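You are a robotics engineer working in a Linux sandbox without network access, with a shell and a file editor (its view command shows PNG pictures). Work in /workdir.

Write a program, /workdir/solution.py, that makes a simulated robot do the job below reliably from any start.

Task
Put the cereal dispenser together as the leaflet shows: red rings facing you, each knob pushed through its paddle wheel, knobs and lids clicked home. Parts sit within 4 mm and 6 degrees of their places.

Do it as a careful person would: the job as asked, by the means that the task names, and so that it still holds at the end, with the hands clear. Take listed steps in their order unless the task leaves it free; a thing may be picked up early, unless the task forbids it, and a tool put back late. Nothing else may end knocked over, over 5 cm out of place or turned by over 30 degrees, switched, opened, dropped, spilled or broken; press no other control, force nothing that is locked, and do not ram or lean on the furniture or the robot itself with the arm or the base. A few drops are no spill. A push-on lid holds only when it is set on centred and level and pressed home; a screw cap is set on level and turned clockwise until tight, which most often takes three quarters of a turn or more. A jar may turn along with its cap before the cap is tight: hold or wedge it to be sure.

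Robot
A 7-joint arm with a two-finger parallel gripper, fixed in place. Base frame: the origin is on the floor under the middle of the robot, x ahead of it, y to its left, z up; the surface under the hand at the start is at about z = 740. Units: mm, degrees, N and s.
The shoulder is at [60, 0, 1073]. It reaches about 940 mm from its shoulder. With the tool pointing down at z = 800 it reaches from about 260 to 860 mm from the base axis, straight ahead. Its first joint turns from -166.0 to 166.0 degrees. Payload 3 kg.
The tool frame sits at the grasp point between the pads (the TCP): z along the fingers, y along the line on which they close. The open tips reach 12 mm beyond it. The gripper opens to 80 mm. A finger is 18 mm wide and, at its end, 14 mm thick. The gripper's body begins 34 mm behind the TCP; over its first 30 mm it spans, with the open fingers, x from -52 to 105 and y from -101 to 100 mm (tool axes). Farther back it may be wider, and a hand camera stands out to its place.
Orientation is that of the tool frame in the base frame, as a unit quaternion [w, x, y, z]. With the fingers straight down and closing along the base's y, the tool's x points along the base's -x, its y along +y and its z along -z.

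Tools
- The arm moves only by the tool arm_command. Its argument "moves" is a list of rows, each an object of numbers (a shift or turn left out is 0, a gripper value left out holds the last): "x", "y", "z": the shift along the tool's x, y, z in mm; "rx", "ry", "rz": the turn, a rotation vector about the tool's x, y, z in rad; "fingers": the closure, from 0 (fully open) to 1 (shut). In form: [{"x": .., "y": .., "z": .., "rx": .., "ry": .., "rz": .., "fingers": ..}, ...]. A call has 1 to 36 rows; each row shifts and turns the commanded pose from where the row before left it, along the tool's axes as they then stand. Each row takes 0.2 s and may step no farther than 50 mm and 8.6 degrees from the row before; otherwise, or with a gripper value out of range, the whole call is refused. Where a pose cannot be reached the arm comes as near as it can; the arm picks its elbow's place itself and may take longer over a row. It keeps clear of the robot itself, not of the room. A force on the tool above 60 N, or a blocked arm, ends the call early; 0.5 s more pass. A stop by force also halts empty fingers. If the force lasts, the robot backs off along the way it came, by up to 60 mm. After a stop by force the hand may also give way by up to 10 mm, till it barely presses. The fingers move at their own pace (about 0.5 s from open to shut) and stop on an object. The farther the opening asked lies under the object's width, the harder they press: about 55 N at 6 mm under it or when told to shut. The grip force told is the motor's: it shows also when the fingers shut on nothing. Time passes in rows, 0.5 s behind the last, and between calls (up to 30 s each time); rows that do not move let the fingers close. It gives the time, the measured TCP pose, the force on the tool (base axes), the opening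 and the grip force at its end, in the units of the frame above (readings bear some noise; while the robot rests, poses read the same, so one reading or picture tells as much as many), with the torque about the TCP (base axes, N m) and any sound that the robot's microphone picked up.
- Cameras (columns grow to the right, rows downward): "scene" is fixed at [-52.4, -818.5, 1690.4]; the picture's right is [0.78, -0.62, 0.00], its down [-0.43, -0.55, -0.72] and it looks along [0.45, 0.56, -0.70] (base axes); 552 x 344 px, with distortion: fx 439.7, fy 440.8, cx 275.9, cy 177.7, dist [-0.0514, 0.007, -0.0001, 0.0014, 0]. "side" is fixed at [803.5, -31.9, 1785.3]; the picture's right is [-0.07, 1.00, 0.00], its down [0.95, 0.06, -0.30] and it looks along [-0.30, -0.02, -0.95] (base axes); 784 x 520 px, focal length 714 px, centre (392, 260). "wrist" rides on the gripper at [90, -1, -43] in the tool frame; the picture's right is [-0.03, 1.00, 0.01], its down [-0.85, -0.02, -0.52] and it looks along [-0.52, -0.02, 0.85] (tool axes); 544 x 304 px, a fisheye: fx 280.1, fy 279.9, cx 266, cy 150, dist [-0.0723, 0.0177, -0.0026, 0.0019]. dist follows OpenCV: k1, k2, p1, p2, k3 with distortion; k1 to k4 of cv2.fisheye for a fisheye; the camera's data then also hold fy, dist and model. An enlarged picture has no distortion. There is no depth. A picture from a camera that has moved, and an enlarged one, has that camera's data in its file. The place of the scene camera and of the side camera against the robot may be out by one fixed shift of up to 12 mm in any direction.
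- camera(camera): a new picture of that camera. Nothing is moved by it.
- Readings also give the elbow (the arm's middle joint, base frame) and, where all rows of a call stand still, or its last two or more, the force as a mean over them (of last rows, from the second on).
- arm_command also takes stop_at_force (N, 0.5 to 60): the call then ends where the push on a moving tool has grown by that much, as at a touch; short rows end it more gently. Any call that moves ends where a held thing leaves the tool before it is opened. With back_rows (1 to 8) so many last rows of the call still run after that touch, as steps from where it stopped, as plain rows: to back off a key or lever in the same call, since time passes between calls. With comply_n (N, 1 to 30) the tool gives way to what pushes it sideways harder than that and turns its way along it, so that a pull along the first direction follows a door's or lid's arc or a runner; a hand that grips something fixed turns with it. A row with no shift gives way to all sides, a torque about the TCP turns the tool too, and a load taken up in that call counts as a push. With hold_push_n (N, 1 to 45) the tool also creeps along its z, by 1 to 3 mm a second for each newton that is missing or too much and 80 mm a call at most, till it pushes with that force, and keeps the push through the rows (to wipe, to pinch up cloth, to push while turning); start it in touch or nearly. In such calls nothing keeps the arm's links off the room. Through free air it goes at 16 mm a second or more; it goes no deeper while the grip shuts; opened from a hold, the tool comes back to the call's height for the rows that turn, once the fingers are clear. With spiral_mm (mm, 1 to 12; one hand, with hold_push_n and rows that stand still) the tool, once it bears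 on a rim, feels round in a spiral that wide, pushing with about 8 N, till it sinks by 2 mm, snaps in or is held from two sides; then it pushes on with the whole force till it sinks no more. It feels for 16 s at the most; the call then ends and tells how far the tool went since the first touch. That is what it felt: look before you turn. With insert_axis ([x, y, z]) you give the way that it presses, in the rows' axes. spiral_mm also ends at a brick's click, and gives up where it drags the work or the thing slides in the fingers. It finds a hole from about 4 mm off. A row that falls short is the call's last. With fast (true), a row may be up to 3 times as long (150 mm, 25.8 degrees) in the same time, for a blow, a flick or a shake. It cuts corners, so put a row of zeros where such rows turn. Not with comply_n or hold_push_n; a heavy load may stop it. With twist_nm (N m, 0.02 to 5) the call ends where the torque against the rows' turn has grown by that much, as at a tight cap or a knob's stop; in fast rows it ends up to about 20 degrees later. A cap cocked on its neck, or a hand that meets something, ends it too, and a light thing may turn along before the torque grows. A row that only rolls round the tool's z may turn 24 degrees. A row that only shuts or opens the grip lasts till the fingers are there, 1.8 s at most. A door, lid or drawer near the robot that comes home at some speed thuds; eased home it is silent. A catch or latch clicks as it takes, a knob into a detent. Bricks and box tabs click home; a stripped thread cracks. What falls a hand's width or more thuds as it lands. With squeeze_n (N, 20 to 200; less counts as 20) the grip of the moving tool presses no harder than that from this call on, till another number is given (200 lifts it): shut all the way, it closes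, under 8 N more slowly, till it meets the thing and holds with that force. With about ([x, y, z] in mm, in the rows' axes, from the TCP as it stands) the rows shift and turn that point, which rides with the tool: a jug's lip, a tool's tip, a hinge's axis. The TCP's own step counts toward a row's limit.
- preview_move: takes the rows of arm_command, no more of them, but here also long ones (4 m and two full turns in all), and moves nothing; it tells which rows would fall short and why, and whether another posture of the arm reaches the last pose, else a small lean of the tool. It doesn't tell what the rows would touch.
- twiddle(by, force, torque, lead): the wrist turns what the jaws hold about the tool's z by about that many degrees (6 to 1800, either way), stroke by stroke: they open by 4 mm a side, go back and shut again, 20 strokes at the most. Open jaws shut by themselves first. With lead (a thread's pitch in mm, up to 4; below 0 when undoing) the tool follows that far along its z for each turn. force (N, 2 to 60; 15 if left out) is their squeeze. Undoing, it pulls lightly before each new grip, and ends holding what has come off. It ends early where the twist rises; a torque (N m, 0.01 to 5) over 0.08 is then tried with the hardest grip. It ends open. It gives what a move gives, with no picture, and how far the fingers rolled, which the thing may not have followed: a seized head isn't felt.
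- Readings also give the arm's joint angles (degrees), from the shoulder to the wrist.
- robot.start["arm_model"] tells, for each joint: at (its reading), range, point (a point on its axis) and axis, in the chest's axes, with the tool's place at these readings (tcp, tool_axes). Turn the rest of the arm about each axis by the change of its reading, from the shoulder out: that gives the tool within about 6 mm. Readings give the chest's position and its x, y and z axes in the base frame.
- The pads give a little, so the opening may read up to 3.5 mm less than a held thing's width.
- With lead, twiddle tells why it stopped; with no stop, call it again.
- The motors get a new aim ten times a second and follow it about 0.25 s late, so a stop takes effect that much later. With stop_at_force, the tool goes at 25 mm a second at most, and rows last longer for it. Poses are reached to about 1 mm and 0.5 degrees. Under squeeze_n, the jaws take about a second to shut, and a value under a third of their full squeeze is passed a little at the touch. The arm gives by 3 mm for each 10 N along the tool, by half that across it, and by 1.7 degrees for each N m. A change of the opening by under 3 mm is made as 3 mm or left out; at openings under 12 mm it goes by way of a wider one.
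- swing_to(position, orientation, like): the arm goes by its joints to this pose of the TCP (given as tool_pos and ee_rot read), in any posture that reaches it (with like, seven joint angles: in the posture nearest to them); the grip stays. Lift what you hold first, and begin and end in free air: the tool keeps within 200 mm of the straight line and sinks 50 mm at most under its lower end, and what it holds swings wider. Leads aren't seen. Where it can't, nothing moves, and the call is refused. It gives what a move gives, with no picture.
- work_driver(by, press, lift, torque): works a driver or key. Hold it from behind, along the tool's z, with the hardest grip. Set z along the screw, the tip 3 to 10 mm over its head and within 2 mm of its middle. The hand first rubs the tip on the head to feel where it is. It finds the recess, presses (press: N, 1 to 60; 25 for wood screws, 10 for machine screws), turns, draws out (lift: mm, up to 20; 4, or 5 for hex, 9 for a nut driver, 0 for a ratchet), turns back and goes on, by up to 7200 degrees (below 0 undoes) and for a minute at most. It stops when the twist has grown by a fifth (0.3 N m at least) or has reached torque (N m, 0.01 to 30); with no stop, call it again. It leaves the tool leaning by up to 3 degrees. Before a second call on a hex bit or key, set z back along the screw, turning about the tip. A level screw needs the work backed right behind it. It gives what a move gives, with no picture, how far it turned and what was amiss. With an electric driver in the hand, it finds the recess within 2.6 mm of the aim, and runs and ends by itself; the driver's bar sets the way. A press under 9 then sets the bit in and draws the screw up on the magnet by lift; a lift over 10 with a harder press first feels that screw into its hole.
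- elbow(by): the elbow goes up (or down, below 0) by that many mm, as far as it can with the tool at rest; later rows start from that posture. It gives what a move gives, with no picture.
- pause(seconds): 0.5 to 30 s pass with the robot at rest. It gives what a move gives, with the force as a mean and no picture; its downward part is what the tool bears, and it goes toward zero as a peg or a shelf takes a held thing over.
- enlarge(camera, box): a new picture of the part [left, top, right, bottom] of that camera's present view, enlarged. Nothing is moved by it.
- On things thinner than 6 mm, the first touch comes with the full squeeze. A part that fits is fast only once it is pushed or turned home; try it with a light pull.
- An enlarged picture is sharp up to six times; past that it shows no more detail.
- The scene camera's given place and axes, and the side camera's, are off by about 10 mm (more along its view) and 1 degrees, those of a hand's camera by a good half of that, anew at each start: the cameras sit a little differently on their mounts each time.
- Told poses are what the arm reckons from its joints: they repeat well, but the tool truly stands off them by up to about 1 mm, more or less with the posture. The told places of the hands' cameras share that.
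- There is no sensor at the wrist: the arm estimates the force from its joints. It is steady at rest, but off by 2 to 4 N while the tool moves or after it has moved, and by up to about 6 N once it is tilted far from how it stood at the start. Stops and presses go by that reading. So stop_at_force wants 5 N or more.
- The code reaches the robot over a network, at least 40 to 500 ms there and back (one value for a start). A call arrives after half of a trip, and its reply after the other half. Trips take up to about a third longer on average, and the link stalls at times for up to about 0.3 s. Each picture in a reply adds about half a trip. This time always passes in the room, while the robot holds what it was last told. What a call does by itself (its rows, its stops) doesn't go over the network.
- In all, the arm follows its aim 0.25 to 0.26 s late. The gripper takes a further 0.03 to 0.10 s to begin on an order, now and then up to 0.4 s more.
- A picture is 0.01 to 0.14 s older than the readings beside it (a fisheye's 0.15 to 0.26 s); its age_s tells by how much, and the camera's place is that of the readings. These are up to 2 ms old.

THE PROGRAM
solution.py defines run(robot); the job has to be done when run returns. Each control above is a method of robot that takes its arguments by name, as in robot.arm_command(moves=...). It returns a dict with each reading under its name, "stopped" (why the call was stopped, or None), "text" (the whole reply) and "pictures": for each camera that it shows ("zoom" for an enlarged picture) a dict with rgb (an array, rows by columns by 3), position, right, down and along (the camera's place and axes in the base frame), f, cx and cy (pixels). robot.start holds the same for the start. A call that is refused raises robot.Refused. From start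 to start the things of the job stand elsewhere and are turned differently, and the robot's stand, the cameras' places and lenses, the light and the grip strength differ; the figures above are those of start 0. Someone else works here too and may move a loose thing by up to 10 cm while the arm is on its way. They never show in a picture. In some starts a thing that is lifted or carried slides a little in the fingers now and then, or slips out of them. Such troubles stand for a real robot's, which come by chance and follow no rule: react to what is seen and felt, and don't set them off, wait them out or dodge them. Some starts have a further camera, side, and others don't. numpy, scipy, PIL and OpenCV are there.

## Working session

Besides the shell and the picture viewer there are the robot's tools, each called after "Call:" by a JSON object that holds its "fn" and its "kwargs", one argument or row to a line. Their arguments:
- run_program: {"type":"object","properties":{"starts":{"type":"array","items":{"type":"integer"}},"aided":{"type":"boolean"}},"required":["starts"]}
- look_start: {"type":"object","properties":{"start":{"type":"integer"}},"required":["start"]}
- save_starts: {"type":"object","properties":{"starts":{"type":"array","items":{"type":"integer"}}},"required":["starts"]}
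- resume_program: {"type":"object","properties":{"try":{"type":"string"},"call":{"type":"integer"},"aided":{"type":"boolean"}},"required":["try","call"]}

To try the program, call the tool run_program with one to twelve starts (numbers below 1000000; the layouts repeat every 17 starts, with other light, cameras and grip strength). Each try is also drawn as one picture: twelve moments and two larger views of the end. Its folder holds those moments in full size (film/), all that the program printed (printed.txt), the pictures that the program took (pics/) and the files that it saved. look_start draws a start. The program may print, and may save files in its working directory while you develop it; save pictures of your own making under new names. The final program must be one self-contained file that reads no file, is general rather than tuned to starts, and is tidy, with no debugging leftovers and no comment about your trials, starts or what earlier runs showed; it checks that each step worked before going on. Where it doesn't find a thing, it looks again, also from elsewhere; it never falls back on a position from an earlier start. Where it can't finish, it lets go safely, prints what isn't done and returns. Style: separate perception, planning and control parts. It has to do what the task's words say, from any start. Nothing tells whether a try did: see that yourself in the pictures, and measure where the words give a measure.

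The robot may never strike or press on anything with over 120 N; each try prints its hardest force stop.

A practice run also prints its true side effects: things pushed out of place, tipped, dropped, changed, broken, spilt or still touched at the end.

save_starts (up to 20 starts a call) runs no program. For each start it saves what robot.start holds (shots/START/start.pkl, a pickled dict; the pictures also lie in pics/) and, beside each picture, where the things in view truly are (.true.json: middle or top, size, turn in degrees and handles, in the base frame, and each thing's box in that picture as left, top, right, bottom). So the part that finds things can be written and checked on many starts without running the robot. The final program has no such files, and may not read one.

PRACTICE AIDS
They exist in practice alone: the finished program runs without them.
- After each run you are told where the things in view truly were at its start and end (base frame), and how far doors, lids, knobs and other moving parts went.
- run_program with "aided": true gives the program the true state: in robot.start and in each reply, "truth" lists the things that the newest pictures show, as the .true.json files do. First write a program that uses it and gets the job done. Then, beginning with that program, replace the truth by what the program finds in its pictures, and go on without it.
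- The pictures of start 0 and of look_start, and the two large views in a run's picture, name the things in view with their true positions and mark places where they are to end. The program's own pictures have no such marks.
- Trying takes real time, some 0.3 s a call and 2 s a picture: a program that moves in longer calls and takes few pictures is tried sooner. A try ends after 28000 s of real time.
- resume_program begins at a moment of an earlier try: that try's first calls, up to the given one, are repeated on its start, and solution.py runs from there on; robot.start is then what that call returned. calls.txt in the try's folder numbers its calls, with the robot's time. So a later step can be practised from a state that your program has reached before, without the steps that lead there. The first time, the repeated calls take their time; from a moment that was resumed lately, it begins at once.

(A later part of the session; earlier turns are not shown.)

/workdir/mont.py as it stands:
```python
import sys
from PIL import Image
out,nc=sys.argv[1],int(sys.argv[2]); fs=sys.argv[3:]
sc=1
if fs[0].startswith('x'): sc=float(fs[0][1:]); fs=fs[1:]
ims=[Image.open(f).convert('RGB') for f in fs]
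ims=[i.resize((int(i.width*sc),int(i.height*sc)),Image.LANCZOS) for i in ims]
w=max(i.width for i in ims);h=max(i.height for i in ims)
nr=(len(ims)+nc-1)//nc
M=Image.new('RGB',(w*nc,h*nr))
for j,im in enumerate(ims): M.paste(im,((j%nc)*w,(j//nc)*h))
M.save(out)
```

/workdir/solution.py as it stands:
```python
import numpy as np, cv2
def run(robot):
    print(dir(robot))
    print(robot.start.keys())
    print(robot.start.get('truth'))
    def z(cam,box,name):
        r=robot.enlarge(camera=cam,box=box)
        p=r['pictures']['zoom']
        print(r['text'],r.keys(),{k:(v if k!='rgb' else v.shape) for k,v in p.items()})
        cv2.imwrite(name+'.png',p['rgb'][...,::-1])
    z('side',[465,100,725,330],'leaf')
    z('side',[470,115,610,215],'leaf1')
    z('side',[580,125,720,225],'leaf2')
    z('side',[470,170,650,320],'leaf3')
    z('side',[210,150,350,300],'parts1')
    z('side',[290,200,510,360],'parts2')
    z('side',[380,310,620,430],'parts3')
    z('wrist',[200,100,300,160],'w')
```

View /workdir/v/m.png

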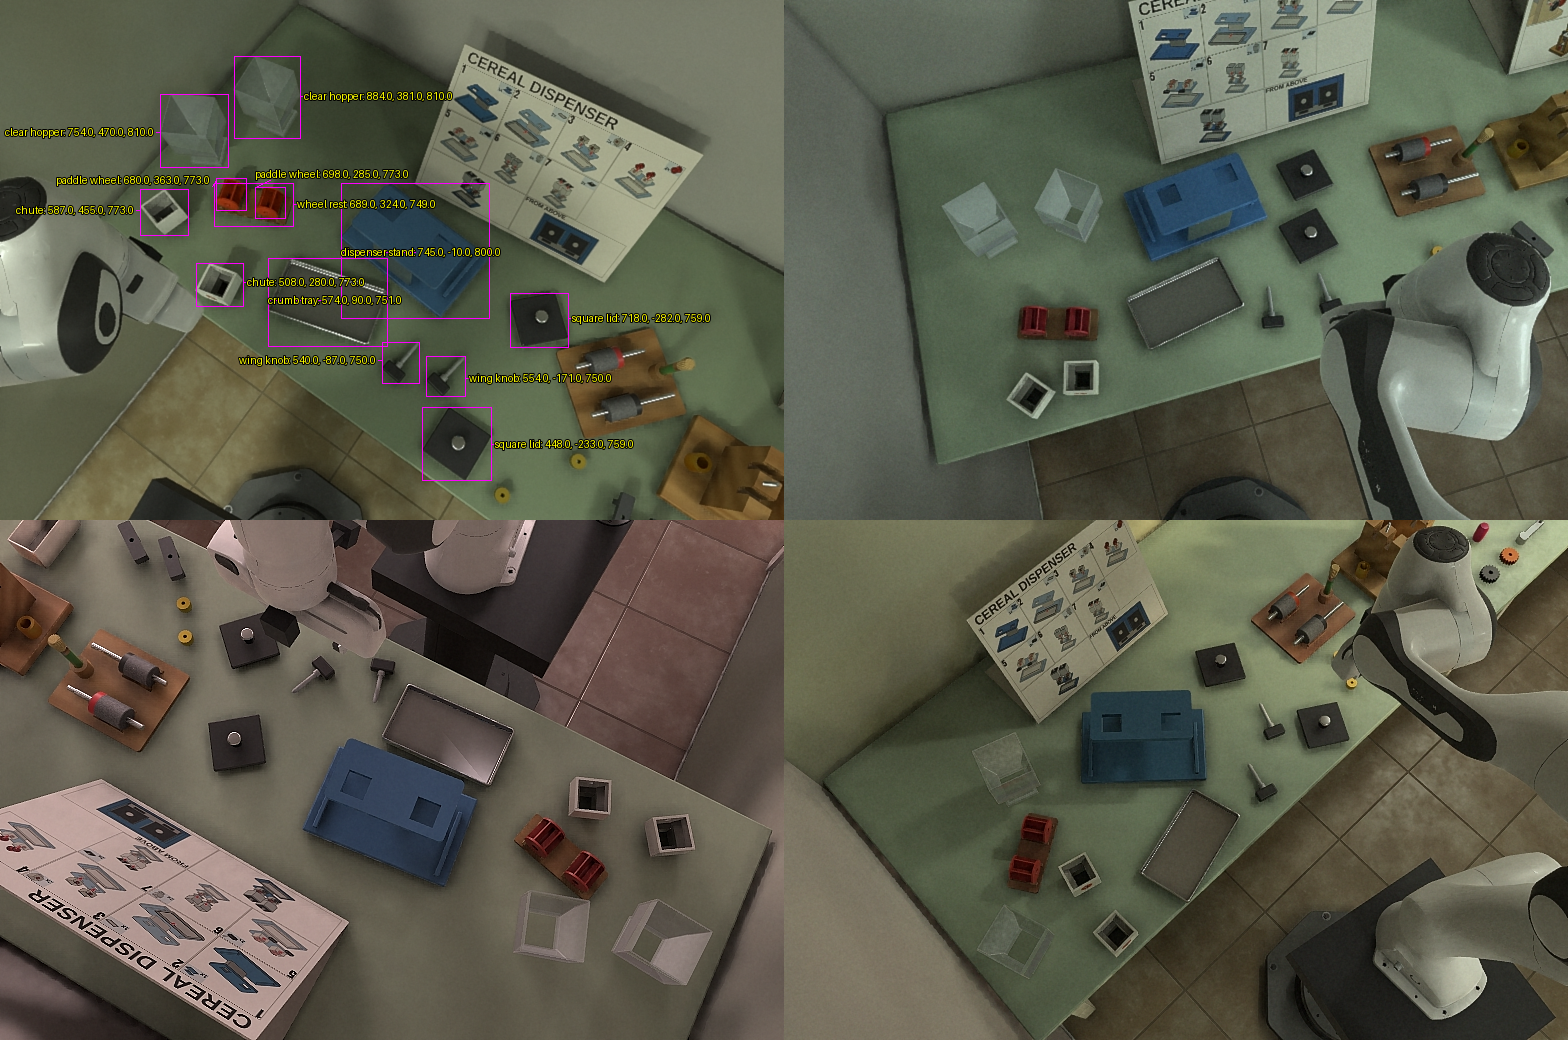

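```bash
cd /workdir; mkdir -p dev; cat > dev/base0.py <<'E'
import numpy as np, cv2, pickle, time
from scipy.spatial.transform import Rotation as Rot
def pose(p,R=None):
    T=np.eye(4); T[:3,3]=p
    if R is not None: T[:3,:3]=R
    return T
def rot(ax,deg): return Rot.from_euler(ax,deg,degrees=True).as_matrix()
DOWN=np.diag([-1.,1,-1])
def tool_R(yaw=0,pitch=0,roll=0): return rot('z',yaw)@rot('y',-pitch)@rot('x',roll)@DOWN
def read_pose(r):
    w,x,y,z=r['ee_rot']; return pose(r['tool_pos'],Rot.from_quat([x,y,z,w]).as_matrix())
class Arm:
    def __init__(s,robot):
        s.robot=robot; s.last=robot.start; s.T=read_pose(s.last); s.log=[]
        p=robot.start['pictures']['wrist'] if 'wrist' in robot.start.get('pictures',{}) else robot.camera(camera='wrist')['pictures']['wrist']
        s.cam=np.linalg.inv(s.T)@pose(p['position'],np.c_[p['right'],p['down'],p['along']]); s.wp=p
    def rows(s,A,B,step=45,ang=8):
        rv=Rot.from_matrix(A[:3,:3].T@B[:3,:3]).as_rotvec(); d=B[:3,3]-A[:3,3]
        n=max(1,int(np.ceil(np.linalg.norm(d)/step)),int(np.ceil(np.degrees(np.linalg.norm(rv))/ang)))
        out=[]
        for i in range(n):
            R=A[:3,:3]@Rot.from_rotvec(rv*i/n).as_matrix()
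            out.append(dict(zip(('x','y','z','rx','ry','rz'),map(float,np.r_[R.T@d/n,rv/n]))))
        return out
    def cmd(s,rows,**k):
        r=s.robot.arm_command(moves=rows,**k); s.last=r; s.T=read_pose(r); return r
    def go(s,B,step=45,ang=8,**k):
        rows=s.rows(s.T,B,step,ang)
        for i in range(0,len(rows),36):
            r=s.cmd(rows[i:i+36],**k)
            if r['stopped']: break
        E=np.linalg.inv(B)@s.T
        print('go',np.round(B[:3,3],1),'err',np.round(s.T[:3,3]-B[:3,3],2),np.round(Rot.from_matrix(E[:3,:3]).as_rotvec(degrees=True),2),r['stopped'],'F',r['contact_force'],'w',r['width'],'q',r['joint angles'],'t',r['time'])
        return r
    def grip(s,w,**k):
        r=s.cmd([{'fingers':float(np.clip(1-w/80,0,1))}],**k); print('grip',w,r['width'],r['finger_force'],r['contact_force']); return r
    def view_pose(s,target,dist,yaw,off):
        "camera axis through target, off degrees from straight down, heading yaw"
        a=s.cam[:3,2]; tilt=np.degrees(np.arctan2(-a[0],a[2]))
        R=tool_R(yaw,off-tilt)
        return pose(np.array(target)-dist*R@a-R@s.cam[:3,3],R)
    def snap(s,tag,half=None,c=None):
        if half is None: r=s.robot.camera(camera='wrist'); p=r['pictures']['wrist']
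        else:
            cx,cy=c or (s.wp['cx'],s.wp['cy'])
            r=s.robot.enlarge(camera='wrist',box=[int(cx-half),int(cy-half),int(cx+half),int(cy+half)]); p=r['pictures']['zoom']
        s.log.append(dict(tag=tag,pic=p,T=s.T.copy(),w=s.last['width'],truth=r.get('truth'))); return r
    def save(s): pickle.dump(s.log,open('log.pkl','wb'))
E
cat dev/base0.py > solution.py; cat >> solution.py <<'E'
def run(robot):
    a=Arm(robot); tr=robot.start['truth']
    g=lambda n:[t for t in tr if t['name']==n]
    r=a.go(pose([470,100,1040],tool_R())); print(r['text'],r.keys(),r['pictures'].keys())
    for i in range(3):
        r=a.cmd([{}]); print(r['tool_pos'],r['ee_rot'],r['time'])
    a.go(pose([470,100,1040],tool_R()))
    r=robot.preview_move(moves=[{'x':-200},{'x':-300}]); print(r['text'],r.keys())
    r=a.snap('full'); print(r['text'],r.keys())
    for box in ([0,0,544,304],[120,0,424,304],[200,240,330,304],[0,100,100,200]):
        r=robot.enlarge(camera='wrist',box=box); p=r['pictures']['zoom']; print(box,r['text'],{k:(v if k!='rgb' else v.shape) for k,v in p.items()})
    def look(tag,c,dist,yaw,off,half):
        B=a.view_pose(c,dist,yaw,off)
        a.go(B); a.cmd([{}]); a.snap(tag,half)
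    st=g('dispenser stand')[0]['centre']
    for yaw,off,d in [(0,55,380),(0,30,330),(0,5,330),(-70,45,330),(0,30,300),(70,45,330),(130,35,330),(180,30,330),(90,20,330)]:
        look('stand',st,d,yaw,off,140)
    c=g('crumb tray')[0]['centre']
    for yaw,off,d in [(70,40,300),(0,10,280),(0,35,280),(-70,40,300)]: look('tray',c,d,yaw,off,125)
    c=g('chute')[1]['centre']
    for yaw,off,d in [(0,10,250),(15,50,220),(-40,40,230),(80,30,230)]: look('chute',c,d,yaw,off,60)
    c=g('paddle wheel')[1]['centre']
    for yaw,off,d in [(80,30,240),(0,10,280),(0,45,280),(-50,40,260)]: look('wheel',c,d,yaw,off,50)
    c=g('clear hopper')[0]['centre']
    for yaw,off,d in [(0,5,280),(0,50,280),(50,35,260),(90,45,260)]: look('hopper',c,d,yaw,off,100)
    a.go(pose([450,0,1000],tool_R()))
    c=g('wing knob')[0]['centre']
    for yaw,off,d in [(0,5,200),(60,45,170),(120,40,170),(-20,45,170)]: look('knob',c,d,yaw,off,75)
    c=g('square lid')[1]['centre']
    for yaw,off,d in [(-20,5,220),(-20,60,200),(-60,55,200),(50,50,200)]: look('lid',c,d,yaw,off,100)
    a.save()
E
```

```text
(no output)
```

Call:
{"fn": "run_program", "kwargs": {
  "starts": [0],
  "aided": true
}}

```text
start 0: the program ran to its end; ended at 113 s after 111 calls; force stops 0; side effects: none; picture: runs/005_start0/film.png
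truly, at the start (base frame, mm): dispenser stand middle [599.0, -103.0, 798.0], turned -96.0 degrees; crumb tray middle [417.0, -48.0, 749.0], turned 81.0 degrees; chute middle [417.0, 179.0, 770.0], turned -95.0 degrees; paddle wheel middle [549.0, 245.0, 770.0], turned 87.0 degrees; clear hopper middle [658.0, 156.0, 808.0], turned -23.0 degrees; chute middle [461.0, 256.0, 770.0], turned -74.0 degrees; paddle wheel middle [544.0, 165.0, 770.0], turned 87.0 degrees; clear hopper middle [669.0, 302.0, 808.0], turned 43.0 degrees; wing knob middle [389.0, -242.0, 748.0], turned -118.0 degrees; square lid middle [595.0, -339.0, 757.0], turned -96.0 degrees; wing knob middle [317.0, -316.0, 748.0], turned -92.0 degrees; square lid middle [425.0, -343.0, 757.0], turned -105.0 degrees; wheel rest middle [547.0, 205.0, 746.0], turned -93.0 degrees
truly, at the end (base frame, mm): dispenser stand middle [599.0, -103.0, 798.0], turned -96.0 degrees; crumb tray middle [417.0, -48.0, 749.0], turned 81.0 degrees; chute middle [417.0, 179.0, 770.0], turned -95.0 degrees; paddle wheel middle [549.0, 245.0, 770.0], turned 87.0 degrees; clear hopper middle [658.0, 156.0, 808.0], turned -23.0 degrees; chute middle [461.0, 256.0, 770.0], turned -74.0 degrees; paddle wheel middle [544.0, 165.0, 770.0], turned 87.0 degrees; clear hopper middle [669.0, 302.0, 808.0], turned 43.0 degrees; wing knob middle [389.0, -242.0, 748.0], turned -118.0 degrees; square lid middle [595.0, -339.0, 757.0], turned -96.0 degrees; wing knob middle [317.0, -316.0, 748.0], turned -92.0 degrees; square lid middle [425.0, -343.0, 757.0], turned -105.0 degrees; thumb nut middle [364.0, -480.0, 749.0], turned -75.0 degrees; thumb nut middle [306.0, -496.0, 749.0], turned -129.0 degrees; long roller middle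 [447.0, -586.0, 765.0], turned 91.0 degrees; axle keeper middle [263.0, -580.0, 756.0], turned -134.0 degrees
, -64.1] t 59.9
go [563.8 172.4 973. ] err [-0.4   0.56  0.44] [-0.02  0.05  0.11] None F [0.8, -0.8, -0.1] w 79.9 q [43.6, 17.3, -28.8, 110.5, 13.8, 75.8, 8.6] t 63.7
go [443.8 172.4 947.6] err [-1.   -0.04 -0.41] [-0.13 -0.28 -0.1 ] None F [-1.1, 0.6, -0.6] w 79.9 q [43.2, -14.6, -20.9, 158.5, -25.8, 24.3, 44.8] t 66.3
go [503.4 224.3 940.4] err [ 0.86 -0.48  0.05] [ 0.03 -0.   -0.06] None F [-2.0, -0.1, 0.5] w 79.9 q [42.4, 2.2, -13.9, 137.8, -12.6, 39.0, 88.2] t 69.2
go [ 695.4  163.4 1008.5] err [ 0.09  0.36 -0.17] [-0.31  0.1  -0.19] None F [0.8, -0.8, 1.5] w 79.9 q [20.4, 43.2, -13.0, 62.0, 13.3, 101.9, 8.4] t 72.5
go [542.7 163.4 976.2] err [-0.   -0.14 -0.21] [ 0.08 -0.14 -0.24] None F [-1.2, 1.0, -0.1] w 79.9 q [33.1, -4.4, -14.8, 145.0, -18.6, 22.4, 34.1] t 75.4
go [616.4 117.3 983.9] err [-0.58 -0.34  0.66] [0.22 0.18 0.04] None F [-0.1, -0.5, -0.5] w 79.9 q [29.4, 8.2, -18.3, 122.8, 6.4, 46.7, -42.9] t 78.3
go [651.   69.9 971.5] err [ 0.13 -0.14  0.23] [-0.06 -0.19 -0.48] None F [-1.2, -0.5, 0.2] w 79.9 q [16.7, 14.7, -13.7, 115.4, 22.2, 51.7, -101.1] t 81.0
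go [ 450.    0. 1000.] err [-0.9  1.1 -0.3] [ 0.11 -0.11  0.34] None F [0.0, 0.8, -0.5] w 79.9 q [12.9, -22.7, -12.9, 153.1, -6.6, 49.1, 5.6] t 84.9
go [ 433.4 -236.2  868.8] err [ 1.42 -0.61 -0.89] [-0.06 -0.03 -0.25] None F [0.9, 1.0, 0.5] w 79.9 q [-0.4, 16.0, -27.7, 131.3, -5.8, 58.0, -24.9] t 87.1
go [ 373.3 -258.8  847.8] err [ 0.31 -0.67  0.65] [0.25 0.09 0.02] None F [-1.6, 0.2, 0.8] w 79.9 q [-19.8, 5.1, -20.9, 151.6, 31.6, 29.9, -129.0] t 90.3
go [ 391.3 -256.4  849.4] err [ 0.08  0.21 -0.52] [-0.26 -0.26 -0.42] None F [-1.2, -0.1, -0.1] w 79.9 q [-19.6, 7.5, -18.1, 147.0, 9.7, 34.6, -166.5] t 93.4
go [ 369.7 -229.4  847.8] err [-0.8   0.55  0.05] [ 0.05 -0.03  0.06] None F [-1.2, -0.1, -1.0] w 79.9 q [-11.9, 2.1, -15.5, 162.6, 49.7, 3.0, -56.6] t 98.5
go [ 467.2 -351.7  897.7] err [-0.4   0.04  0.09] [-0.04  0.16  0.11] None F [0.1, 0.7, 0.3] w 79.9 q [-11.2, 28.5, -29.8, 108.0, 4.8, 72.0, -23.4] t 101.5
go [ 357.9 -312.4  862.6] err [ 1.27 -0.09 -0.14] [-0.1   0.05  0.  ] None F [-2.9, 0.7, 0.1] w 79.9 q [-27.4, 5.6, -12.1, 149.8, 103.6, 10.6, -120.5] t 105.4
go [ 398.  -284.7  868.6] err [ 1.07  0.37 -0.04] [ 0.1  -0.02  0.08] None F [-1.7, 2.7, 0.2] w 79.9 q [-13.4, 15.2, -13.2, 134.9, 136.8, -14.3, -105.0] t 108.9
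go [ 385.8 -380.7  873.8] err [ 4.18 37.35 -1.99] [15.22 -1.28 39.  ] None F [-1.9, -0.3, 0.3] w 79.9 q [-103.3, 41.8, 63.8, 117.8, 141.4, -33.1, -207.9] t 112.3
```

```bash
cd /workdir; head -62 runs/005_start0/printed.txt | cut -c1-420; ls runs/005_start0/pics | head -20
```

```text
go [ 470.  100. 1040.] err [-0.6 -0.4 -0.4] [ 0.   -0.11 -0.11] None F [-1.0, 1.0, -0.4] w 79.9 q [13.5, -19.8, 0.2, 144.6, 0.0, 55.1, 13.6] t 0.8
time: 0.8
tool_pos: [469.4, 99.6, 1039.6]
ee_rot: [0.001, -0.001, 1.0, 0.0]
contact_force: [-1.0, 1.0, -0.4]
torque: [-0.28, 0.01, -0.11]
width: 79.9
finger_force: 0.1
joint angles: [13.5, -19.8, 0.2, 144.6, 0.0, 55.1, 13.6]
elbow: [31.8, -6.9, 1398.0]
joints allow a turn about the tool's z of: [110.0, -270.0]
chest position: [0.2, -0.0, 1073.0]
chest axes: [[1.0, 0.0, -0.0001], [0.0, 1.0, 0.0], [0.0001, 0.0, 1.0]] dict_keys(['stopped', 'text', 'time', 'tool_pos', 'ee_rot', 'contact_force', 'torque', 'width', 'finger_force', 'joint angles', 'elbow', "joints allow a turn about the tool's z of", 'chest position', 'chest axes', 'truth', 'pictures']) dict_keys([])
[469.6, 99.7, 1039.9] [0.001, -0.001, 1.0, 0.0] 1.6
[469.6, 99.7, 1039.9] [0.001, -0.001, 1.0, 0.0] 2.3
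[469.6, 99.7, 1039.9] [0.001, -0.001, 1.0, 0.0] 3.1
go [ 470.  100. 1040.] err [0.4 0.7 0.1] [ 0.   -0.11 -0.11] None F [-1.7, 1.0, 0.3] w 79.9 q [13.6, -19.6, 0.2, 144.4, 0.0, 55.2, 13.6] t 3.9
would fall short: row 2 (row 2: the arm is stretched; short by 131.0 mm and 0.0 degrees; no clear posture reaches the last pose from here) dict_keys(['stopped', 'text', 'would fall short', 'truth', 'pictures'])
taken dict_keys(['stopped', 'text', 'taken', 'truth', 'pictures'])
[0, 0, 544, 304] 0.45 times; it has an f, cx and cy of its own {'position': array([ 380. ,   98.8, 1083. ]), 'right': array([ 0.0267,  0.9996, -0.0066]), 'down': array([ 0.8523, -0.0193,  0.5227]), 'along': array([ 0.5224, -0.0197, -0.8525]), 'f': 126.8, 'cx': 271.8, 'cy': 271.8, 'age_s': 0.211, 'rgb': (544, 544, 3)}
[120, 0, 424, 304] 1.32 times; it has an f, cx and cy of its own {'position': array([ 380. ,   98.8, 1083. ]), 'right': array([ 0.0267,  0.9996, -0.0066]), 'down': array([ 0.8523, -0.0193,  0.5227]), 'along': array([ 0.5224, -0.0197, -0.8525]), 'f': 368.7, 'cx': 257.4, 'cy': 266.9, 'age_s': 0.231, 'rgb': (544, 544, 3)}
[200, 240, 330, 304] 3.56 times; it has an f, cx and cy of its own {'position': array([ 379.9,   98.8, 1083. ]), 'right': array([ 0.0267,  0.9996, -0.0066]), 'down': array([ 0.8522, -0.0193,  0.5227]), 'along': array([ 0.5224, -0.0197, -0.8525]), 'f': 996.4, 'cx': 276.2, 'cy': -218.3, 'age_s': 0.227, 'rgb': (544, 544, 3)}
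[0, 100, 100, 200] 2.10 times; it has an f, cx and cy of its own {'position': array([ 379.9,   98.7, 1083. ]), 'right': array([ 0.0268,  0.9996, -0.0066]), 'down': array([ 0.8523, -0.0193,  0.5227]), 'along': array([ 0.5224, -0.0197, -0.8525]), 'f': 589.5, 'cx': 953.6, 'cy': 271.8, 'age_s': 0.213, 'rgb': (544, 544, 3)}
go [ 387.6  -93.5 1012.9] err [-0.98  0.01  0.54] [0.18 0.3  0.31] None F [-1.6, 1.6, -0.3] w 79.9 q [7.7, -51.2, -35.7, 173.5, -35.7, 33.3, 5.4] t 6.5
go [ 523.2  -94.5 1038.8] err [0.61 0.73 0.21] [ 0.    0.11 -0.23] None F [-0.8, -0.2, -0.4] w 79.9 q [31.4, -13.0, -41.4, 134.1, -10.4, 57.7, -3.5] t 8.8
go [ 632.1  -94.5 1048.3] err [-0.66  0.13  0.03] [-0.06 -0.03 -0.25] None F [0.8, 0.0, 0.0] w 79.9 q [25.2, 29.8, -42.4, 86.3, 12.0, 96.9, -19.3] t 11.1
go [ 560.6   27.3 1011. ] err [-0.2   0.73  0.64] [-0.23  0.21  0.35] None F [0.3, 2.3, 0.7] w 79.9 q [48.9, -6.7, -42.0, 134.6, -23.3, 49.3, 92.5] t 14.6
go [ 538.2  -95.1 1012.8] err [-0.59 -0.15 -0.01] [ 0.23  0.11 -0.11] None F [-0.9, 1.3, 0.2] w 79.9 q [58.1, -14.5, -67.6, 133.3, -16.9, 55.0, 1.3] t 17.9
go [ 544.7 -227.5 1011. ] err [ 0.61 -1.02 -0.16] [-0.3  -0.28 -0.61] None F [0.0, -0.2, -0.7] w 79.9 q [69.8, -41.0, -90.3, 122.5, -31.2, 61.6, -74.9] t 21.2
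go [ 654.5 -182.4 1031.3] err [ 0.55  0.27 -0.36] [ 0.05 -0.07 -0.05] None F [-0.5, -0.1, -0.9] w 79.9 q [100.8, -48.5, -99.1, 99.0, -46.0, 79.0, -119.2] t 24.2
go [ 674.8 -111.5 1038.8] err [ 0.29 -0.43  0.01] [-0.46 -0.12  0.11] None F [-1.5, -0.6, -0.7] w 79.9 q [104.8, -53.4, -93.2, 101.2, -55.1, 79.8, -157.7] t 27.1
go [ 590.5 -135.8 1048.3] err [-1.03 -0.26 -0.69] [ 0.31 -0.18  0.11] None F [0.2, 1.9, -0.9] w 79.9 q [83.9, -30.1, -86.5, 120.1, -45.0, 68.6, -72.5] t 31.0
go [ 376.4 -136.6  950. ] err [ 1.12 -0.36 -0.79] [-0.04  0.06 -0.15] None F [-1.1, 0.3, 1.5] w 79.9 q [35.9, -53.8, -69.6, 159.5, -49.7, 58.4, -60.2] t 34.4
go [436.8 -40.6 952. ] err [ 0.8   0.06 -0.26] [0.01 0.05 0.58] None F [1.3, -0.8, 0.2] w 79.9 q [56.4, -12.9, -61.4, 142.1, -13.2, 66.7, 6.0] t 38.7
go [349.2 -40.6 941.3] err [-0.17  0.36  0.18] [-0.11 -0.4   0.12] None F [-1.0, 0.0, -0.9] w 79.9 q [27.3, -47.5, -46.8, 173.0, -44.5, 48.8, 22.1] t 40.9
go [391.1  46.  950. ] err [-0.54  0.09  0.11] [ 0.23 -0.08  0.14] None F [-1.7, 0.0, 0.9] w 79.9 q [29.3, -28.5, -21.1, 165.4, -27.4, 43.6, 100.9] t 44.2
go [486.  262.8 943.4] err [0.69 0.57 0.57] [-0.07  0.07 -0.25] None F [1.8, -1.0, -0.5] w 79.9 q [55.5, 13.5, -28.3, 120.3, 17.2, 68.3, 17.2] t 47.8
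go [392.4 244.1 899.6] err [-0.71  0.14 -0.45] [ 0.27 -0.16  0.04] None F [-0.6, 0.4, 0.4] w 79.9 q [48.6, -6.2, -18.6, 161.2, -47.0, 9.4, 60.4] t 50.5
go [425.1 294.5 917.4] err [-0.74  0.03  0.42] [-0.2   0.02  0.01] None F [-1.3, -0.6, -0.8] w 79.9 q [52.8, 0.8, -12.4, 143.8, -14.6, 34.6, 92.3] t 53.4
go [450.2 231.7 924.2] err [ 0.71 -0.39 -0.4 ] [ 0.13  0.07 -0.02] None F [-1.0, -0.3, -0.9] w 79.9 q [46.7, -1.5, -15.9, 144.9, -2.7, 37.5, -47.0] t 57.9
go [532.1 135.8 932.9] err [ 0.58 -0.8  -0.56] [-0.3  -0.14 -0.1 ] None F [-1.4, 1.0, -0.8] w 79.9 q [38.4, 3.2, -22.2, 137.6, 0.3, 40.3, -64.1] t 59.9
go [563.8 172.4 973. ] err [-0.4   0.56  0.44] [-0.02  0.05  0.11] None F [0.8, -0.8, -0.1] w 79.9 q [43.6, 17.3, -28.8, 110.5, 13.8, 75.8, 8.6] t 63.7
go [443.8 172.4 947.6] err [-1.   -0.04 -0.41] [-0.13 -0.28 -0.1 ] None F [-1.1, 0.6, -0.6] w 79.9 q [43.2, -14.6, -20.9, 158.5, -25.8, 24.3, 44.8] t 66.3
go [503.4 224.3 940.4] err [ 0.86 -0.48  0.05] [ 0.03 -0.   -0.06] None F [-2.0, -0.1, 0.5] w 79.9 q [42.4, 2.2, -13.9, 137.8, -12.6, 39.0, 88.2] t 69.2
go [ 695.4  163.4 1008.5] err [ 0.09  0.36 -0.17] [-0.31  0.1  -0.19] None F [0.8, -0.8, 1.5] w 79.9 q [20.4, 43.2, -13.0, 62.0, 13.3, 101.9, 8.4] t 72.5
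go [542.7 163.4 976.2] err [-0.   -0.14 -0.21] [ 0.08 -0.14 -0.24] None F [-1.2, 1.0, -0.1] w 79.9 q [33.1, -4.4, -14.8, 145.0, -18.6, 22.4, 34.1] t 75.4
go [616.4 117.3 983.9] err [-0.58 -0.34  0.66] [0.22 0.18 0.04] None F [-0.1, -0.5, -0.5] w 79.9 q [29.4, 8.2, -18.3, 122.8, 6.4, 46.7, -42.9] t 78.3
go [651.   69.9 971.5] err [ 0.13 -0.14  0.23] [-0.06 -0.19 -0.48] None F [-1.2, -0.5, 0.2] w 79.9 q [16.7, 14.7, -13.7, 115.4, 22.2, 51.7, -101.1] t 81.0
go [ 450.    0. 1000.] err [-0.9  1.1 -0.3] [ 0.11 -0.11  0.34] None F [0.0, 0.8, -0.5] w 79.9 q [12.9, -22.7, -12.9, 153.1, -6.6, 49.1, 5.6] t 84.9
go [ 433.4 -236.2  868.8] err [ 1.42 -0.61 -0.89] [-0.06 -0.03 -0.25] None F [0.9, 1.0, 0.5] w 79.9 q [-0.4, 16.0, -27.7, 131.3, -5.8, 58.0, -24.9] t 87.1
go [ 373.3 -258.8  847.8] err [ 0.31 -0.67  0.65] [0.25 0.09 0.02] None F [-1.6, 0.2, 0.8] w 79.9 q [-19.8, 5.1, -20.9, 151.6, 31.6, 29.9, -129.0] t 90.3
go [ 391.3 -256.4  849.4] err [ 0.08  0.21 -0.52] [-0.26 -0.26 -0.42] None F [-1.2, -0.1, -0.1] w 79.9 q [-19.6, 7.5, -18.1, 147.0, 9.7, 34.6, -166.5] t 93.4
go [ 369.7 -229.4  847.8] err [-0.8   0.55  0.05] [ 0.05 -0.03  0.06] None F [-1.2, -0.1, -1.0] w 79.9 q [-11.9, 2.1, -15.5, 162.6, 49.7, 3.0, -56.6] t 98.5
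go [ 467.2 -351.7  897.7] err [-0.4   0.04  0.09] [-0.04  0.16  0.11] None F [0.1, 0.7, 0.3] w 79.9 q [-11.2, 28.5, -29.8, 108.0, 4.8, 72.0, -23.4] t 101.5
go [ 357.9 -312.4  862.6] err [ 1.27 -0.09 -0.14] [-0.1   0.05  0.  ] None F [-2.9, 0.7, 0.1] w 79.9 q [-27.4, 5.6, -12.1, 149.8, 103.6, 10.6, -120.5] t 105.4
go [ 398.  -284.7  868.6] err [ 1.07  0.37 -0.04] [ 0.1  -0.02  0.08] None F [-1.7, 2.7, 0.2] w 79.9 q [-13.4, 15.2, -13.2, 134.9, 136.8, -14.3, -105.0] t 108.9
go [ 385.8 -380.7  873.8] err [ 4.18 37.35 -1.99] [15.22 -1.28 39.  ] None F [-1.9, -0.3, 0.3] w 79.9 q [-103.3, 41.8, 63.8, 117.8, 141.4, -33.1, -207.9] t 112.3
000_scene.json
000_scene.png
000_side.json
000_side.png
000_wrist.json
000_wrist.png
007_wrist.json
007_wrist.png
008_zoom.json
008_zoom.png
009_zoom.json
009_zoom.png
010_zoom.json
010_zoom.png
011_zoom.json
011_zoom.png
015_zoom.json
015_zoom.png
018_zoom.json
018_zoom.png
```

```bash
cd /workdir; cat > /tmp/a.py <<'E'
import pickle,numpy as np,cv2
L=pickle.load(open('runs/005_start0/log.pkl','rb'))
for i,l in enumerate(L):
    im=l['pic']['rgb'][...,::-1].copy()
    cv2.putText(im,str(i),(5,20),0,.7,(0,255,255),2)
    cv2.imwrite(f'/tmp/l{i:02d}.png',im); print(i,l['tag'],im.shape,l['pic']['f'],end='; ')
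E
python3 /tmp/a.py; python3 mont.py v/m.png 3 /tmp/l0[1-9].png
```

```text
0 full (304, 544, 3) 280.1; 1 stand (544, 544, 3) 428.0; 2 stand (544, 544, 3) 428.0; 3 stand (544, 544, 3) 428.0; 4 stand (544, 544, 3) 428.0; 5 stand (544, 544, 3) 428.0; 6 stand (544, 544, 3) 428.0; 7 stand (544, 544, 3) 428.0; 8 stand (544, 544, 3) 428.0; 9 stand (544, 544, 3) 428.0; 10 tray (544, 544, 3) 506.9; 11 tray (544, 544, 3) 506.9; 12 tray (544, 544, 3) 506.9; 13 tray (544, 544, 3) 506.9; 14 chute (544, 544, 3) 1220.8; 15 chute (544, 544, 3) 1220.8; 16 chute (544, 544, 3) 1220.8; 17 chute (544, 544, 3) 1220.8; 18 wheel (544, 544, 3) 1482.6; 19 wheel (544, 544, 3) 1482.6; 20 wheel (544, 544, 3) 1482.6; 21 wheel (544, 544, 3) 1482.6; 22 hopper (544, 544, 3) 680.2; 23 hopper (544, 544, 3) 680.2; 24 hopper (544, 544, 3) 680.2; 25 hopper (544, 544, 3) 680.2; 26 knob (544, 544, 3) 955.1; 27 knob (544, 544, 3) 955.1; 28 knob (544, 544, 3) 955.1; 29 knob (544, 544, 3) 955.1; 30 lid (544, 544, 3) 680.2; 31 lid (544, 544, 3) 680.2; 32 lid (544, 544, 3) 680.2; 33 lid (544, 544, 3) 680.2; 
```

View /workdir/v/m.png

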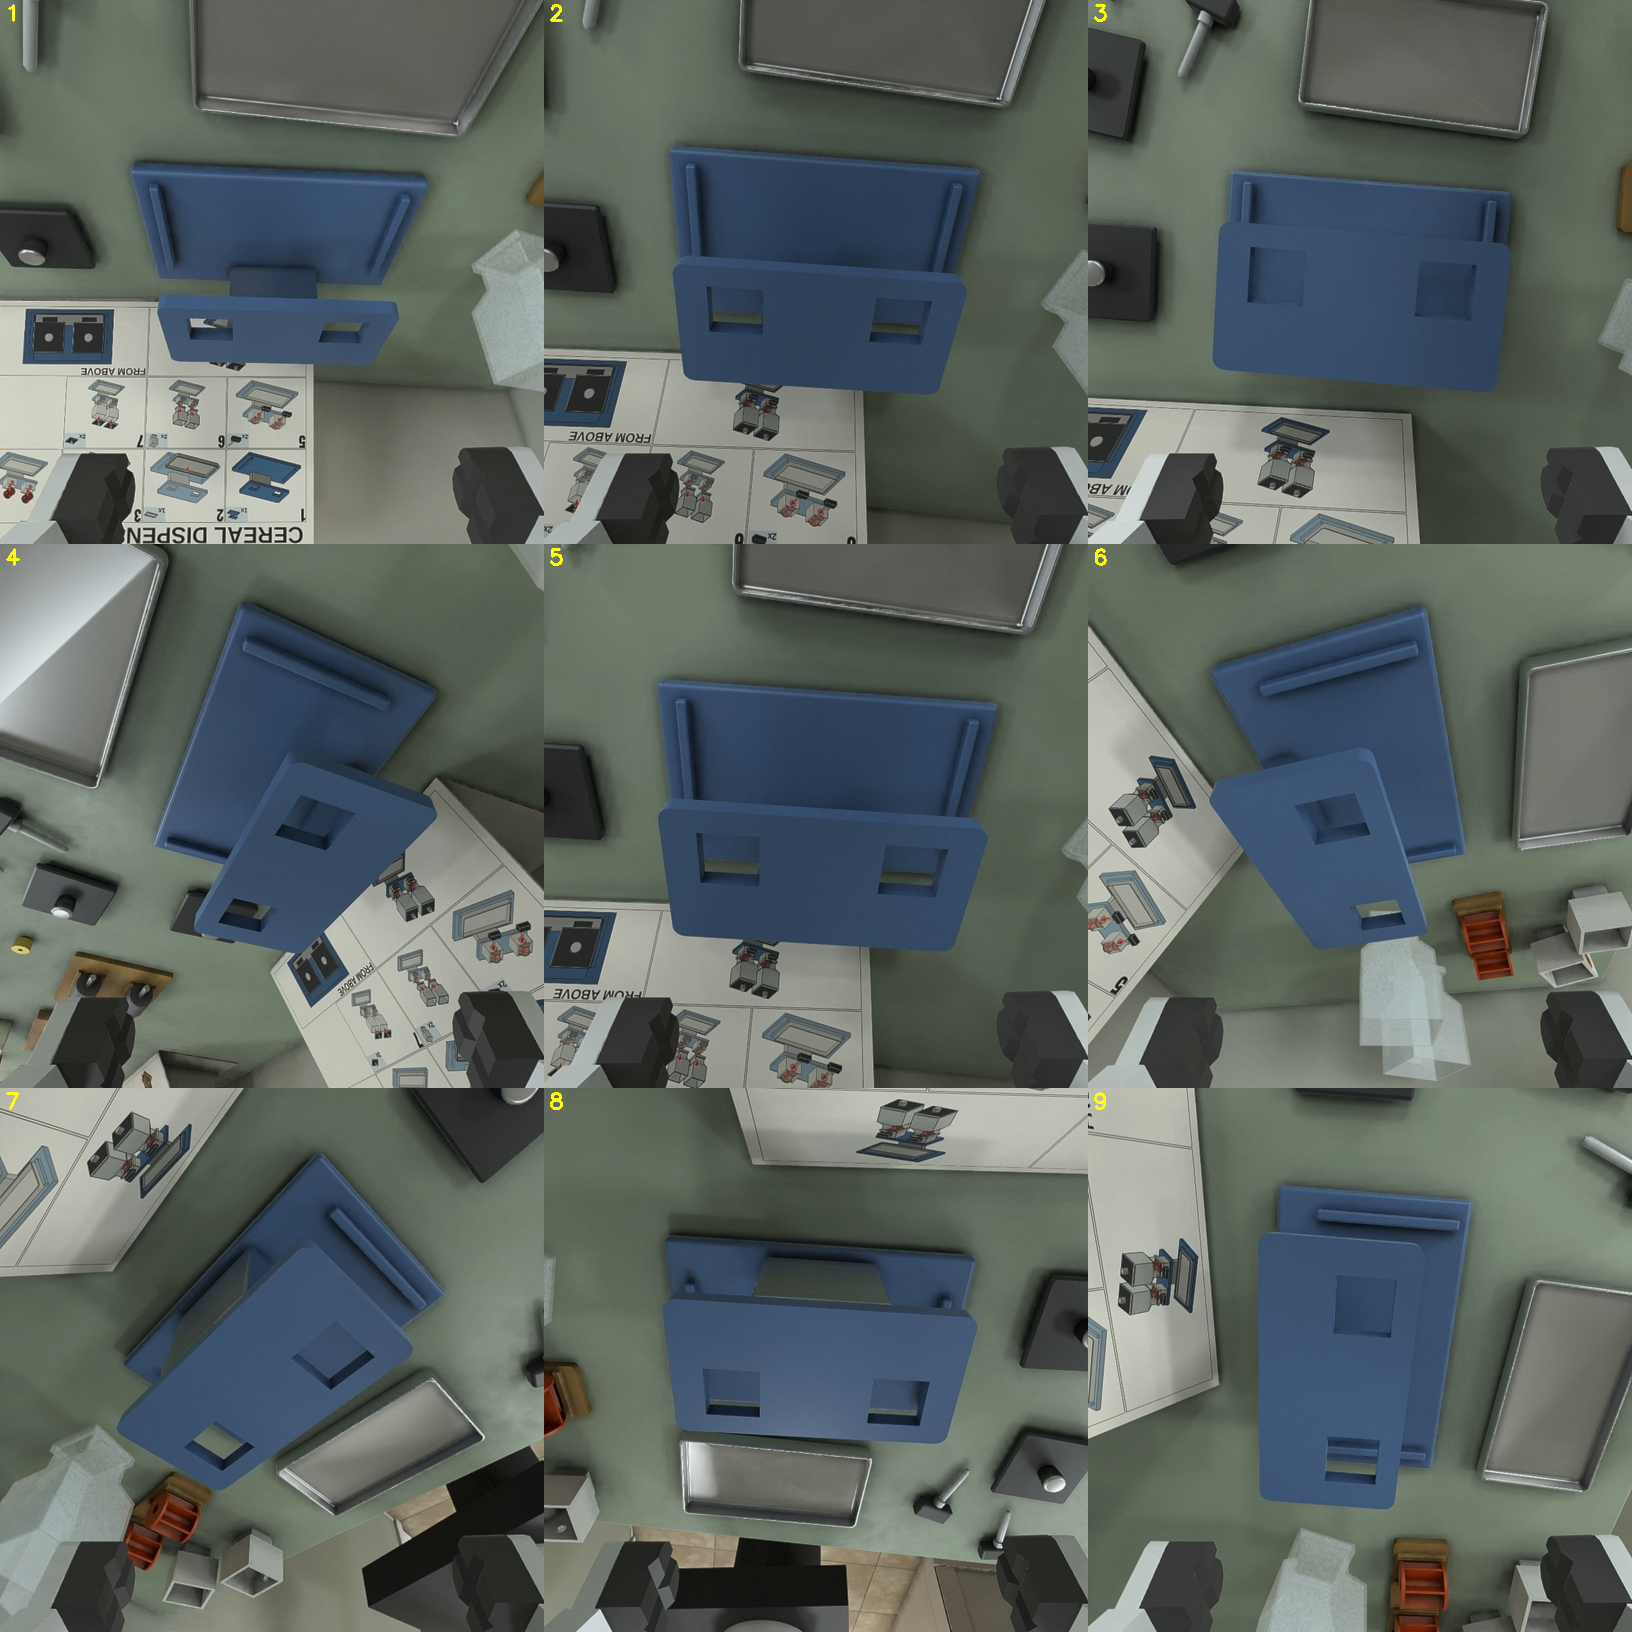

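```bash
cd /workdir; python3 mont.py v/m.png 4 x0.75 /tmp/l1[4-9].png /tmp/l2[0-9].png /tmp/l3[0-2].png /tmp/l11.png
```

```text
(no output)
```

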